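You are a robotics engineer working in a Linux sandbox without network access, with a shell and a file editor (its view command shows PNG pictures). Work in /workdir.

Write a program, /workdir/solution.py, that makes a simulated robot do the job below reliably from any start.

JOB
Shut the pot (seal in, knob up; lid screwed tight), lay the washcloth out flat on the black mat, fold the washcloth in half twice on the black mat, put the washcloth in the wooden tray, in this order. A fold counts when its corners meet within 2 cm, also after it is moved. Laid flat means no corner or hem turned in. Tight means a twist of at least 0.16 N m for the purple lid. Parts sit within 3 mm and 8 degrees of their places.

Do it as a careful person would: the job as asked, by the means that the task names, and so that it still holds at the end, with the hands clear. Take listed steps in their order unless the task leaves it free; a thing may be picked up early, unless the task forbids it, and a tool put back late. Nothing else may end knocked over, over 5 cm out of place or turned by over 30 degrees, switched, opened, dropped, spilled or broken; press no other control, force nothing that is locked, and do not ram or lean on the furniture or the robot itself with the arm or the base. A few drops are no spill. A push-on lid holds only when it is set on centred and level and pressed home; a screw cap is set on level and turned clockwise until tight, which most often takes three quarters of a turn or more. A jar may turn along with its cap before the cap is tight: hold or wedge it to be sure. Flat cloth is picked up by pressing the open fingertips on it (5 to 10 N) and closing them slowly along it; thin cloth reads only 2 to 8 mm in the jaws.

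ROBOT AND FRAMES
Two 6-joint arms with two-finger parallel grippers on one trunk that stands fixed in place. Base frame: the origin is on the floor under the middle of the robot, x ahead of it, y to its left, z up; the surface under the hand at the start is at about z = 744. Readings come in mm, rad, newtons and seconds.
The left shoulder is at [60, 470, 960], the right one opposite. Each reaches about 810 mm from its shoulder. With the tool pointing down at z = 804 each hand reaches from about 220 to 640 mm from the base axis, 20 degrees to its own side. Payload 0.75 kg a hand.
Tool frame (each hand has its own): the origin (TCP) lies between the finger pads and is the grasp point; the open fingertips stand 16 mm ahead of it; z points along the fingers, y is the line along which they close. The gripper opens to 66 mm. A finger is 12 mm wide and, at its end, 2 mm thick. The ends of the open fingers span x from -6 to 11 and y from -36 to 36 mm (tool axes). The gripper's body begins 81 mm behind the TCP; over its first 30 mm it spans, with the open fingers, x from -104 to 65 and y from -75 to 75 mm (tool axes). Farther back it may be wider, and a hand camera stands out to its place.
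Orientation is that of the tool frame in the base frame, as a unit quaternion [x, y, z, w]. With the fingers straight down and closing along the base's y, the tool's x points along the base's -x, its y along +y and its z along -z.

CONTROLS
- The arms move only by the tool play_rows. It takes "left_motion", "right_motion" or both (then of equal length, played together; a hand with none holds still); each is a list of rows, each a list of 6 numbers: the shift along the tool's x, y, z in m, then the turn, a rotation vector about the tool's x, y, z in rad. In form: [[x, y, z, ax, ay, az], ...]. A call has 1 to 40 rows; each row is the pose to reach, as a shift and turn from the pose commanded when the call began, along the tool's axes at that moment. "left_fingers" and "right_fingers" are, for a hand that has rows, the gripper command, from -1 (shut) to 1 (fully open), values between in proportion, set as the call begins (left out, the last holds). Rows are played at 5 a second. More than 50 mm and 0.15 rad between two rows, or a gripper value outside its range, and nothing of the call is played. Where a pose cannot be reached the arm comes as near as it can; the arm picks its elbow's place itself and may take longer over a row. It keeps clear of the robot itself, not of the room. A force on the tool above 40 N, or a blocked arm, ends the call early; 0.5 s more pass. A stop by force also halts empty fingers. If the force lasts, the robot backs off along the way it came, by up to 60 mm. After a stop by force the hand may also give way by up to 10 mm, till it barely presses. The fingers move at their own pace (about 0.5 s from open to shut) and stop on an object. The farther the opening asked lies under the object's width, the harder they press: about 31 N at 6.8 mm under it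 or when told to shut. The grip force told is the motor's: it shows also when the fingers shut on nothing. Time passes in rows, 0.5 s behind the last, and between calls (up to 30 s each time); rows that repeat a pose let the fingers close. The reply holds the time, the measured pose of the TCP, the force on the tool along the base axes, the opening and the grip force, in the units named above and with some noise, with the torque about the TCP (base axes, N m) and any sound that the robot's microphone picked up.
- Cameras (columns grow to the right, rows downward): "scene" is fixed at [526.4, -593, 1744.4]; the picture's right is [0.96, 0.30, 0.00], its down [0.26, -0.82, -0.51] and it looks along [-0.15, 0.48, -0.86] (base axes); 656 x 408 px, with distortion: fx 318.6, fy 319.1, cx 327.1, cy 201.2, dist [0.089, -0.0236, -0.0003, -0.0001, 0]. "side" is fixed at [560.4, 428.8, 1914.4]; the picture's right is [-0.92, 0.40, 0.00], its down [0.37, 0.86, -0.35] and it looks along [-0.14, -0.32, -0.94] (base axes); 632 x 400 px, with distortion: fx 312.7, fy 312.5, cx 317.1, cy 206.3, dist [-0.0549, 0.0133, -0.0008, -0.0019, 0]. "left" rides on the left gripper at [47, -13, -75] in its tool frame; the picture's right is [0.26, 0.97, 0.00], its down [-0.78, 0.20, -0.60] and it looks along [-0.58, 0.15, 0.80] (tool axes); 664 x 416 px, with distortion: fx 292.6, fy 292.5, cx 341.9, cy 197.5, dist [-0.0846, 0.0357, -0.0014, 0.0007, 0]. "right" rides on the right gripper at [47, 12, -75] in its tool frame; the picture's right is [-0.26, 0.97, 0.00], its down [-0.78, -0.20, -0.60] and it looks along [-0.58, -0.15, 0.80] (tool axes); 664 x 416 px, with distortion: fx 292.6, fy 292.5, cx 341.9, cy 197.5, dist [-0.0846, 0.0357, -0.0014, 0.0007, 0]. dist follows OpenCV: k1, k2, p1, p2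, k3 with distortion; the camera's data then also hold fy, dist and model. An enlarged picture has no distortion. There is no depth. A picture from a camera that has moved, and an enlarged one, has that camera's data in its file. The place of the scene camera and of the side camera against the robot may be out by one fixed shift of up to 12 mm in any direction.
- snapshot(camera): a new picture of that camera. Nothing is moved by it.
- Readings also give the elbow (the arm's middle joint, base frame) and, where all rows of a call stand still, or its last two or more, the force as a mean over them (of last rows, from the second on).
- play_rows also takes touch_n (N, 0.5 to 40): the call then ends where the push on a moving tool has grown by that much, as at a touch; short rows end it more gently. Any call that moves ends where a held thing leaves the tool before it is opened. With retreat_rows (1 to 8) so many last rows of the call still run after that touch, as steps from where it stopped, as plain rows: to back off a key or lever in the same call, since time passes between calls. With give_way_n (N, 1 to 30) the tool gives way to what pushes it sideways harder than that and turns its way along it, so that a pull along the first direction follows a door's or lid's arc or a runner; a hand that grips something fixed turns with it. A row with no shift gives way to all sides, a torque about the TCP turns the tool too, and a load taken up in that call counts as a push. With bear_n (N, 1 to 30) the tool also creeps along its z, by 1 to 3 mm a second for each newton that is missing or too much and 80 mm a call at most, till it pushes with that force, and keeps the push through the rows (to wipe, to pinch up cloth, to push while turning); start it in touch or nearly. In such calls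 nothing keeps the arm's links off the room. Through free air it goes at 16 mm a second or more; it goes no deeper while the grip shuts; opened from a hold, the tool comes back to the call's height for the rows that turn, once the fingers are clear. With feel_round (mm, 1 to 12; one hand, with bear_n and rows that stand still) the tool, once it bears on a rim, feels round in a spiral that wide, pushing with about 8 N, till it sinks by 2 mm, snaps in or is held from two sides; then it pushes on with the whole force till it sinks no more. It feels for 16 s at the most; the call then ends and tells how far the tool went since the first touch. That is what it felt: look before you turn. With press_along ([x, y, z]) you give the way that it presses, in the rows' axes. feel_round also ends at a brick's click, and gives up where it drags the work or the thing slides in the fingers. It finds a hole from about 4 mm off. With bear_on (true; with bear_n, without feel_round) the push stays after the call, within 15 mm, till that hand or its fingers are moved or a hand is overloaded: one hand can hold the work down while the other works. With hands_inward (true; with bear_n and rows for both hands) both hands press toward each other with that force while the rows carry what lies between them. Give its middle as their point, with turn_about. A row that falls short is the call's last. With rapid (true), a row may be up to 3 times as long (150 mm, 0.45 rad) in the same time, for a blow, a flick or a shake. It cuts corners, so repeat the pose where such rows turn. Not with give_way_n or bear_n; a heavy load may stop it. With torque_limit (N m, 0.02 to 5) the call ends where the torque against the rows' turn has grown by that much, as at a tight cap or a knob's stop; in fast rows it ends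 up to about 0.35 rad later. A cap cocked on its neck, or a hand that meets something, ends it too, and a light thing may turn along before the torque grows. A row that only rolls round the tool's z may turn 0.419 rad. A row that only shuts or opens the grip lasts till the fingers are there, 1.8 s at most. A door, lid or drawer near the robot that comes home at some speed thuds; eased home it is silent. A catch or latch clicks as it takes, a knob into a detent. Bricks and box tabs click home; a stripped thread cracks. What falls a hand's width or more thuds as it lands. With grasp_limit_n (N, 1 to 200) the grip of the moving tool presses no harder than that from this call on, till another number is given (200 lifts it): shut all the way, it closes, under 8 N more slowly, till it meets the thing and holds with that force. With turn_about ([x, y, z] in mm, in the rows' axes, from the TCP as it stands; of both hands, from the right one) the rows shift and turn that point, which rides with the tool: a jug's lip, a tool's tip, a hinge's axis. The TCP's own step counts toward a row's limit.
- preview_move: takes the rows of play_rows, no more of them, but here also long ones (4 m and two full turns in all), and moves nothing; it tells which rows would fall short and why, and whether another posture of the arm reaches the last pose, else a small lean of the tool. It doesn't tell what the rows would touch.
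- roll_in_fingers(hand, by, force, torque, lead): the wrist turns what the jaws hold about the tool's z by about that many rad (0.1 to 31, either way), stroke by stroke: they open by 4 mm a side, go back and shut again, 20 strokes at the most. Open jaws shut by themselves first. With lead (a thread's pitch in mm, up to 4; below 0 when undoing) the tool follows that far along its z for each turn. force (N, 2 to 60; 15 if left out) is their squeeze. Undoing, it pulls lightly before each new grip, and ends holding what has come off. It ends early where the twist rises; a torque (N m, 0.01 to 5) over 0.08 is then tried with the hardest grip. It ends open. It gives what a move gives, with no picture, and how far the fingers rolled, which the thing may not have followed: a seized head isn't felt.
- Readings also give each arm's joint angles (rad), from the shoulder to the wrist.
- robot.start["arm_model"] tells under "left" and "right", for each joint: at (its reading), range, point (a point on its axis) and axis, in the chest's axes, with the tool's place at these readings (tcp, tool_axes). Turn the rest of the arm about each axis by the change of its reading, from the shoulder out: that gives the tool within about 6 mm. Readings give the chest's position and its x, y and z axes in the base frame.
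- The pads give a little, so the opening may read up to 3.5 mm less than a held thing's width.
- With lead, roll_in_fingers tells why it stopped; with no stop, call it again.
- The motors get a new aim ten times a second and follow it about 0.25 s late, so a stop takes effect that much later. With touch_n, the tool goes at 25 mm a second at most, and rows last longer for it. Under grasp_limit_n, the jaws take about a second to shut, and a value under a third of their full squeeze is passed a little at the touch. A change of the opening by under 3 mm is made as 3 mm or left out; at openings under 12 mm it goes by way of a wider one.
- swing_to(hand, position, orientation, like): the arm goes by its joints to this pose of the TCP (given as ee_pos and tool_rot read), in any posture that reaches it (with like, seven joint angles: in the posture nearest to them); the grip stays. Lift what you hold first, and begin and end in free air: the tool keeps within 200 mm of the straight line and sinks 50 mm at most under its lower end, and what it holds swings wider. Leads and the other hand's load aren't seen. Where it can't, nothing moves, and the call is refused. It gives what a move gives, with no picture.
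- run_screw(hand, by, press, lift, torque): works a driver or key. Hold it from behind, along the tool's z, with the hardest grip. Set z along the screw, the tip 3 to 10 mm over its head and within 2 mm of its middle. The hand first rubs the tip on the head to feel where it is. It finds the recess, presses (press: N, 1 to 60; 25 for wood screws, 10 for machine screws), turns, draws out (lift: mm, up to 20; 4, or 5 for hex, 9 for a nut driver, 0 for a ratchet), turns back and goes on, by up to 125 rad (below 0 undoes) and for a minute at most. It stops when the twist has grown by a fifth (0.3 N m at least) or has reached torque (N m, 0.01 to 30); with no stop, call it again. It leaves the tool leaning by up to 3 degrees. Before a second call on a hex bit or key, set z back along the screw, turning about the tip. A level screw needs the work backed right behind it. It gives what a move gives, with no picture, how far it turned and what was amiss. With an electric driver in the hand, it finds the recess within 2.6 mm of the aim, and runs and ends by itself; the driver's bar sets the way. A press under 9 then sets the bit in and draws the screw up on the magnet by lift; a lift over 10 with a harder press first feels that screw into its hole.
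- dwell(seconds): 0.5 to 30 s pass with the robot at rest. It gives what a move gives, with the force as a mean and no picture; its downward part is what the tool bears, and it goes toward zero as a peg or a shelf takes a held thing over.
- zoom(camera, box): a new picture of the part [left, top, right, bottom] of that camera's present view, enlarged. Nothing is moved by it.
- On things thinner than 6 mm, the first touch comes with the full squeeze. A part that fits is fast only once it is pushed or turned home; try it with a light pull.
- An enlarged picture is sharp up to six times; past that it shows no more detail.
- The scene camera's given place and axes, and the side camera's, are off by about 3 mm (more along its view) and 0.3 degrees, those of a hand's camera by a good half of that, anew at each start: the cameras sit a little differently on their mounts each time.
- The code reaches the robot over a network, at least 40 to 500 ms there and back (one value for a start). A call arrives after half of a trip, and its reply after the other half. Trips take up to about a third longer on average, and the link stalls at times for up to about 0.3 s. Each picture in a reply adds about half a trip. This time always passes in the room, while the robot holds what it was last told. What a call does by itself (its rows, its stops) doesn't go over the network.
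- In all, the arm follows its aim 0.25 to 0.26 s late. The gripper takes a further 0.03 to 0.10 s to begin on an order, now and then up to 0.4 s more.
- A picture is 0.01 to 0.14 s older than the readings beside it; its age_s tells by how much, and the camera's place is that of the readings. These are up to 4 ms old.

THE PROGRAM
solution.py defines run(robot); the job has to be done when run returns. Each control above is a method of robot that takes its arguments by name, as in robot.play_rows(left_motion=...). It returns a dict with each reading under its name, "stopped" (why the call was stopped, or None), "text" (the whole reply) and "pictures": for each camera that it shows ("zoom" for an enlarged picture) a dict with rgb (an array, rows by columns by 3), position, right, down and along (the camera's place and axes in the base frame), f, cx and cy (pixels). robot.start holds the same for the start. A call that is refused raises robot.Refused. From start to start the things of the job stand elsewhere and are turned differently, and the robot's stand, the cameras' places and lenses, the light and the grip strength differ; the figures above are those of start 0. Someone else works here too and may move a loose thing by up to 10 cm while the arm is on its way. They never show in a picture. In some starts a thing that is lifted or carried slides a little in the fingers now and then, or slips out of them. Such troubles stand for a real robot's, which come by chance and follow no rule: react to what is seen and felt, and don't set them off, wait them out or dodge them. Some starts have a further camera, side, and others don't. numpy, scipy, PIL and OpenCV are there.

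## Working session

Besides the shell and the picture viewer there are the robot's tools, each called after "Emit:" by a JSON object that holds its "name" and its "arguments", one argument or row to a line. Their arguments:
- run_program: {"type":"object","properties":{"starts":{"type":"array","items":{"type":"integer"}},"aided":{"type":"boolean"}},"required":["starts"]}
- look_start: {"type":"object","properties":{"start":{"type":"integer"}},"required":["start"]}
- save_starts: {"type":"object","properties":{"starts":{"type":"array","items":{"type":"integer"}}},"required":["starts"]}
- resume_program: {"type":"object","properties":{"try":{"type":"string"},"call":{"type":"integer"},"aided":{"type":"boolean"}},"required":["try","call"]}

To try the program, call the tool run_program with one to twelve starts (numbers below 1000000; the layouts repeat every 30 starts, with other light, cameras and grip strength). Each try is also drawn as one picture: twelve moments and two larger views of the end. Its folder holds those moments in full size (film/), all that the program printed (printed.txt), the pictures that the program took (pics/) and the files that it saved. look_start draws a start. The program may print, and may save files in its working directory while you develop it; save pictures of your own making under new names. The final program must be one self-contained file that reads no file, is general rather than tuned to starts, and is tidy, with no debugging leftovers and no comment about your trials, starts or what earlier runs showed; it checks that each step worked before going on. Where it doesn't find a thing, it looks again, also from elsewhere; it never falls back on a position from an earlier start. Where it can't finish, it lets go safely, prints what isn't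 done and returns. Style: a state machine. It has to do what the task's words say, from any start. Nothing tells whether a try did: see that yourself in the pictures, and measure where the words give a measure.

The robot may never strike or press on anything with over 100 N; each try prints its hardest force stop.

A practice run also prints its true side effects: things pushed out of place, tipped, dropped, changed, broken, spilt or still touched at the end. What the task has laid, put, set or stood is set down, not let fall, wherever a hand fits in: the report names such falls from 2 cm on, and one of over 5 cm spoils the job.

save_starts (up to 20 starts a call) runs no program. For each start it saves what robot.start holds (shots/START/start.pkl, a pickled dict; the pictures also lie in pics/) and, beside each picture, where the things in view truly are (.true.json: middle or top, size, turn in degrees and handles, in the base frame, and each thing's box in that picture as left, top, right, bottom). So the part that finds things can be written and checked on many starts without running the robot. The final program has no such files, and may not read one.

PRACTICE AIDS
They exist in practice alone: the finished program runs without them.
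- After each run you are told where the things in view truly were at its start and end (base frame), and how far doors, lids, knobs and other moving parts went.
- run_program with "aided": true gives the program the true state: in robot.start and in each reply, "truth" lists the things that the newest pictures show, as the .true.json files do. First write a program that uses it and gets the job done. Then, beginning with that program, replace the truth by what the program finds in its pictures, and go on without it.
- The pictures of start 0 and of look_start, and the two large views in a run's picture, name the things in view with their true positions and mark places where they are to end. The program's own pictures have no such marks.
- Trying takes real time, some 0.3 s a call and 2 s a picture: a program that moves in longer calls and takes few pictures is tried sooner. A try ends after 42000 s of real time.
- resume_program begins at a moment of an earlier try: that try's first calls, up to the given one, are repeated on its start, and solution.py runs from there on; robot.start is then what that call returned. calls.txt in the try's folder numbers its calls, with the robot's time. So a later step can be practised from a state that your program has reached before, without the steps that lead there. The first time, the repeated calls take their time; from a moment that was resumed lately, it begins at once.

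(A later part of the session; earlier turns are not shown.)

```bash
cd /workdir && cat src/40_survey.py src/55_pot.py src/62_tray.py
```

```text
def within_reach(arm, pose):
    """The pose, drawn in towards the shoulder as far as it needs to be."""
    for _ in range(40):
        if length(arm.wrist(arm.reading_for(pose, 1)) - arm.shoulder) < arm.STRETCH - 5:
            break
        pose = pose.shifted(-10 * at_height(heading(arm.azimuth(pose.p)), 0.0))
    return pose


def lifted(arm, z):
    """The hand's pose, raised to z if it is lower."""
    here = arm.pose
    return within_reach(arm, Pose(at_height(here.p, max(here.p[2], z)), here.R))


def halfway(arm, first, second):
    """Halfway from one pose to the other, turning the way that the wrist can."""
    middle = (first.p + second.p) / 2
    yaw = arm.azimuth(middle) + (arm.roll(first) + arm.roll(second)) / 2
    lean = unit(first.R[:, 2] + second.R[:, 2])
    return Pose(middle, tool_axes(yaw, np.arccos(-lean[2]), bearing(lean)))


def aim_pose(arm, eye, target):
    """The camera stands at eye and sees target between the open fingers."""
    sight = unit([0, 0, FINGER_TIP] - arm.mount.p)
    side = unit(np.cross(sight, np.cross([0, 1, 0], sight)))
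    line = unit(target - eye)
    axes = tool_axes(bearing(line), np.arccos(-line[2])) @ np.array([np.cross(side, sight), side, sight])
    return Pose(eye - axes @ arm.mount.p, axes)


def watch_pose(arm, target, distance=540.0):
    """The camera sees target from this distance, from as steeply above as it can, just short of the fingertips."""
    target = at_height(target, MAT_Z)
    beyond = target + at_height(0.13 * distance * heading(arm.azimuth(target)), 0.0)
    for slant in np.arange(0.2, 1.3, 0.04):
        pose = aim_pose(arm, target - distance * tool_axes(arm.azimuth(target), slant)[:, 2], beyond)
        if arm.reaches(pose, arm.STRETCH - 15):
            break
    return pose


def rest_pose(arm):
    return Pose(arm.shoulder + [230, -arm.side * 30, 60], tool_axes(-arm.side * 0.15))


def park(rig, arms=None):
    """Up first, then back beside the shoulder, where no view of the table is blocked."""
    rig.move({arm: [lifted(arm, 880), rest_pose(arm)] for arm in arms or rig.arms}, speed=200)


# Places from the mat's middle (y to the arm's own side), height, yaw and tilt in degrees.
SURVEY_VIEWS = ((-200, 330, 990, -50, -15), (-200, 150, 1010, -25, -10), (-230, 150, 900, 10, 15),
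                (-60, 160, 890, -50, 30), (20, 230, 960, -115, 20), (-120, 260, 930, -80, 0))


def finger_mask(pictures):
    """Pixels that are dark in all of a hand's pictures."""
    light = np.sort([picture.colour[..., 2] for picture in pictures], axis=0)[-2]
    return cv2.dilate((light < -0.85).astype(np.uint8), disc(5)).astype(np.float32)


def calibrate_arms(rig, mat):
    pictures = {arm: [] for arm in rig.arms}
    for x, y, z, yaw, tilt in SURVEY_VIEWS:
        goals = {}
        for arm in rig.arms:
            place = at_height(mat.place([x, arm.side * y]), z)
            axes = tool_axes(arm.side * np.radians(yaw), np.radians(tilt), arm.azimuth(place))
            goals[arm] = within_reach(arm, Pose(place, axes))
        rig.move(goals, speed=200, rest=2)
        for arm in rig.arms:
            pictures[arm].append(rig.look(arm.name))
    for arm in rig.arms:
        arm.fingers = finger_mask(pictures[arm])
    return all([arm.calibrate(pictures[arm], mat, (60, 40, 20, 10, 5)) > 150 for arm in rig.arms])


class PotWork:
    """Finds, carries and fits the pot's parts with the left hand."""

    TRAVEL_Z = TABLE_Z + 105
    # Where to look, from the mat's middle.
    SEARCH = ((-110, 330), (-110, 520), (-110, 140), (90, 330), (90, 520), (90, 140), (-200, 420), (-110, -40))
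    # From the TCP to where the camera sees the pot past a held part.
    ASIDE = np.array([28.0, 72.0, 0.0])
    KNOB_WIDTH, KNOB_HEIGHT, SEAL_DEPTH = 12.4, 12.0, 6.0
    LID_WIDTH, LID_DEPTH, THREAD_PITCH = 55.0, 5.0, 4.0
    SPREAD, TIGHT, HARD_PRESS = 38.0, 0.2, 32.5
    ROOM_TO_TURN = 105.0

    def __init__(self, rig, mat):
        self.rig, self.mat, self.arm = rig, mat, rig.left
        self.overviews = []
        self.pot = None
        self.taken_from = None

    def travel(self, pose, opening=None):
        """Up, across above everything on the table, and down to pose."""
        high = [end.shifted(max(0.0, self.TRAVEL_Z - end.tip[2]) * UP) for end in (self.arm.pose, pose)]
        return self.rig.move({self.arm: [high[0], halfway(self.arm, *high), high[1], pose]}, rest=2,
                             openings=None if opening is None else {self.arm: opening})

    def sightings(self, part):
        """Places where the part seems to stand: first in the pictures at hand, then in new ones."""
        plan, tried = Plan(self.mat.place([30, 280]), [300, 380], 2), []
        for source in self.overviews[::-1][:3] + [self.mat.place(place) for place in self.SEARCH]:
            if not isinstance(source, Picture):
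                self.rig.move({self.arm: [lifted(self.arm, 860), watch_pose(self.arm, source, 400)]},
                              speed=200, rest=2, openings={self.arm: FULL_OPENING})
                source = self.rig.look(self.arm.name)
                self.overviews.append(source)
            foot = part.spot(source, plan, tried)
            log("spot", part.name, foot)  # DEV
            if foot is not None:
                tried.append(foot)
                yield foot, source

    def grip_axes(self, part, foot, picture=None):
        """The hand's axes that keep it clear of the walls, and the fingers clear of what the picture shows."""
        around = np.array([[x, side * (part.radius + y), 0.0]
                           for x in (-12, 0, 12) for y in range(6, 46, 4) for side in (-1, 1)])
        for tilt in (0.0, -0.15, -0.3, -0.45):
            choices = []
            for change in np.arange(-2.4, 2.41, 0.1):
                yaw, cost = self.arm.azimuth(foot) + change, 0.3 * abs(change)
                if picture is not None:
                    colour = picture.sample(picture.project(foot + around @ tool_axes(yaw).T)[None])
                    cost += 4 * (~(is_table(colour) | (colour[..., 2] < -0.3) & ~is_purple(colour))).mean()
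                if self.arm.reaches(Pose.with_tip(foot, tool_axes(yaw, tilt))):
                    choices.append((cost, yaw))
            if choices:
                log("grip yaw", np.degrees(min(choices)[1]), "tilt", tilt, "cost", min(choices)[0])  # DEV
                return tool_axes(min(choices)[1], tilt)
        raise Trouble(f"the {part.name} is out of reach")

    def measure(self, part, foot, **options):
        self.close_up = self.rig.look_at(self.arm.name, part.box(foot, 14))
        return part.measure(self.close_up, foot, **options)

    def hover(self, part, known=None):
        """Brings the open hand over the part, trying a known place first; returns the part's exact place."""
        for foot, picture in chain([] if known is None else [(known, None)], self.sightings(part)):
            above = foot + (part.height + 30) * UP
            if length(self.arm.pose.tip - above) > 12 or self.arm.opening < FULL_OPENING - 5:
                self.travel(Pose.with_tip(above, self.grip_axes(part, foot, picture)), FULL_OPENING)
            foot = self.measure(part, at_height(foot, TABLE_Z), rise=2.0)
            if foot is not None:
                return foot
        raise Trouble(f"the {part.name} was not found")

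    def grasp(self, foot, axes, clear_height, grip_height, width):
        """Shuts the fingers on a round thing at grip_height over its foot; returns the foot in the tool frame."""
        arm, rig = self.arm, self.rig
        grip = Pose.with_tip(foot + grip_height * UP, axes)
        above = grip.shifted((clear_height - grip_height + 6) * UP)
        rig.move({arm: [halfway(arm, arm.pose, above.shifted(20 * UP)), above.shifted(20 * UP), above]},
                 speed=100, rest=2, openings={arm: width + 18})
        if rig.settle(arm, grip, 2.0, speed=50) or arm.pose.p[2] - grip.p[2] > 4:
            raise Trouble("the fingers came down on something")
        rig.shut([arm])
        log("   shut", arm.opening)  # DEV
        if abs(arm.opening + 1.5 - width) > 4:
            raise Trouble("the fingers did not close on the part")
        return arm.pose.R.T @ (foot - arm.pose.p)

    def pick(self, part, grip_height, width):
        held = self.grasp(self.hover(part), self.arm.pose.R, part.height, grip_height, width)
        self.taken_from = self.arm.pose
        return held

    def let_go(self, opening=FULL_OPENING):
        self.rig.ease([self.arm])
        self.rig.still([self.arm], 2, {self.arm: opening})
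        self.rig.move({self.arm: self.arm.pose.shifted(42 * UP)}, speed=80, rest=1)
        self.taken_from = None

    def put_back(self):
        """Sets a part that is still in the fingers down where it was taken."""
        if self.taken_from is not None and self.arm.opening > 6:
            self.travel(self.taken_from.shifted(25 * UP))
            self.rig.move({self.arm: self.taken_from}, speed=30, rest=1, touching=True)
        self.let_go(min(FULL_OPENING, self.arm.opening + 12))

    def bring(self, part, held):
        """Carries the held part to just over the pot; returns the pose in which its foot is level with the rim."""
        arm, rig = self.arm, self.rig
        start = arm.pose.R
        for change in sorted(np.arange(-2.4, 2.41, 0.1), key=abs):
            axes = turn((arm.azimuth(self.pot) + change - bearing(-start[:, 0])) * UP) @ start
            over = Pose(self.pot + (POT.height + 22) * UP - axes @ held, axes)
            aside = over.shifted(-at_height(axes @ self.ASIDE, 0.0))
            if arm.reaches(over.shifted(-40 * UP)) and arm.reaches(aside):
                break
        else:
            raise Trouble("the pot is out of reach")
        if self.travel(aside):
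            raise Trouble(f"the {part.name} did not get to the pot")
        foot = self.measure(part, arm.pose.p + arm.pose.R @ held, reach=6.0, rise=6.0, held=True)
        if foot is None:
            raise Trouble(f"the {part.name} does not sit in the fingers")
        log("held", held, arm.pose.R.T @ (foot - arm.pose.p))  # DEV
        held = arm.pose.R.T @ (foot - arm.pose.p)
        pot = self.measure(POT, self.pot)
        if pot is None:
            raise Trouble("the pot has moved")
        self.pot = pot
        level = Pose(pot + POT.height * UP - axes @ held, axes)
        rig.move({arm: [level.shifted(22 * UP), level.shifted(8 * UP)]}, speed=80, rest=2)
        if rig.settle(arm, level.shifted(3 * UP), speed=40):
            raise Trouble(f"the {part.name} did not get to the pot")
        return level

    def find_open_pot(self):
        """Looks into the pot; True if the seal is not in it."""
        self.pot = self.hover(POT, self.pot)
        return POT.coloured(self.close_up, self.pot, is_butter) > POT.coloured(self.close_up, self.pot, is_white)

    def insert_seal(self):
        level = self.bring(SEAL, self.pick(SEAL, 4.5, self.KNOB_WIDTH))
        seat = level.shifted(-self.SEAL_DEPTH * UP)
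        self.rig.move({self.arm: seat}, speed=25, rest=1, touching=True)
        self.rig.press(self.arm, seat, 16)
        self.let_go(24)

    def press_seal(self):
        """Presses on the knob with the shut fingers and so feels whether the seal is home."""
        arm, rig = self.arm, self.rig
        top = self.pot + (POT.height - self.SEAL_DEPTH + self.KNOB_HEIGHT) * UP
        touch = Pose(top - arm.pose.R @ lowest_nip(tilt_of(arm.pose.R)), arm.pose.R)
        rig.move({arm: touch.shifted(12 * UP)}, speed=80, rest=2, openings={arm: 0})
        rig.settle(arm, touch.shifted(6 * UP), 1.8, speed=40)
        rig.press(arm, touch, self.HARD_PRESS)
        rise = arm.pose.p[2] - touch.p[2]
        log("knob rise", rise)  # DEV
        self.let_go(0)
        if rise > 3.2:
            raise Trouble("the seal is not home")

    def make_room(self):
        """Shifts the pot from a wall that would keep the hand from turning."""
        shift = at_height(np.minimum(self.arm.walls - self.ROOM_TO_TURN - self.pot[:2], 0.0), 0.0)
        if length(shift) > 5:
            self.grasp(self.hover(POT, self.pot), self.arm.pose.R, POT.height + 8, 28.0, self.LID_WIDTH - 1)
            start = self.arm.pose
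            self.rig.move({self.arm: [start.shifted(4 * UP), start.shifted(shift + 4 * UP), start.shifted(shift)]},
                          speed=50, rest=2)
            self.let_go()
            self.pot = self.hover(POT, self.pot + shift)

    def set_lid_on(self):
        level = self.bring(LID, self.pick(LID, 6.0, self.LID_WIDTH))
        seat = level.shifted(-self.LID_DEPTH * UP)
        self.rig.move({self.arm: seat}, speed=25, rest=1, touching=True)
        self.rig.press(self.arm, seat, 10)
        log("lid rise", self.arm.pose.p[2] - seat.p[2])  # DEV
        if self.arm.pose.p[2] - seat.p[2] > 2.8:
            raise Trouble("the lid did not go over the neck")
        self.let_go()

    def free_rolls(self, tip):
        """The longest run of angles from the arm's own heading, clockwise, at which the hand has room."""
        runs = [[]]
        for change in np.arange(2.4, -2.41, -0.12):
            if self.arm.reaches(Pose.with_tip(tip, tool_axes(self.arm.azimuth(tip) + change))):
                runs[-1].append(change)
            else:
                runs.append([])
        if max(map(len, runs)) < 5:
            raise Trouble("there is no room to turn the lid")
        return max(runs, key=len)

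    def turn_lid(self):
        """One clockwise stroke with the spread fingertips on the lid, pressing so that the pot stays.

        Returns how far it turned and whether the lid came tight."""
        arm, rig = self.arm, self.rig
        self.pot = self.hover(CAPPED_POT, self.pot)
        top = self.pot + CAPPED_POT.height * UP
        rolls = self.free_rolls(top)
        touch = Pose.with_tip(top, tool_axes(arm.azimuth(top) + rolls[0]))
        above = touch.shifted(25 * UP)
        rig.move({arm: [halfway(arm, arm.pose, above), above]}, openings={arm: self.SPREAD})
        rig.settle(arm, touch.shifted(6 * UP), 1.5, speed=50)
        if rig.press(arm, touch, self.HARD_PRESS):
            raise Trouble("the fingertips did not come to bear on the lid")
        pushed, first = arm.aim, arm.roll(arm.pose)
        path = [Pose(pushed.p - self.THREAD_PITCH * angle / (2 * np.pi) * UP, pushed.R @ turn(angle * UP))
                for angle in rolls[0] - np.array(rolls[1:])]
        z0 = arm.pose.tip[2]  # DEV
        stopped = rig.play({arm: path}, touching=True, torque_limit=self.TIGHT)
        turned = first - arm.roll(arm.pose)
        log("stroke", np.degrees(turned), arm.force, arm.moment * 100, z0, arm.pose.tip - self.pot)  # DEV
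        self.pot = at_height(arm.pose.tip, TABLE_Z)
        self.let_go(self.SPREAD)
        return turned, "torque" in (stopped or "")


TRAY_HALF = np.array([168.0, 108.0])
TRAY_WALL = 11.0
TRAY_FLOOR_Z, TRAY_RIM_Z = TABLE_Z + 6, TABLE_Z + 28


def is_wood(colour):
    return (colour[..., 0] < -0.5) & (np.abs(colour[..., 1] + 0.06) < 0.085)


def find_tray(pictures, mat):
    """The tray is the rectangle of wood that has table or mat all round; None if it does not show."""
    plan, z = Plan(mat.place([30, -330]), 330, 4), TRAY_RIM_Z - 8
    seen = np.array([plan.draw(picture, z, picture.hidden) < 0.5 for picture in pictures])
    colour = np.array([plan.draw(picture, z) for picture in pictures])
    wood, bare, seen = ((mask & seen).any(axis=0).astype(np.float32)
                        for mask in (is_wood(colour), is_table(colour) | is_mat(colour), seen))

    def share(image, mask):
        total, shown = (cv2.filter2D(i, -1, mask / np.float32(mask.sum()), borderType=cv2.BORDER_CONSTANT)
                        for i in (image, seen))
        return total / np.maximum(shown, 0.3)

    offsets = Plan([0, 0], 240, plan.step).xy
    best, best_score = None, 0.7
    for yaw in np.radians(np.arange(-90, 90, 3.0)):
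        outside = (np.abs(Rectangle([0, 0], yaw).local(offsets)) - TRAY_HALF - TRAY_WALL).max(axis=2)
        score = share(wood - 2 * bare, outside < 0) + 0.5 * share(bare - wood, (outside > 0) & (outside < 20))
        if score.max() > best_score:
            best, best_score = Rectangle(plan.xy.reshape(-1, 2)[score.argmax()], yaw), score.max()
    log("tray", best and best.centre, best and np.degrees(best.yaw), best_score)  # DEV
    return best
```

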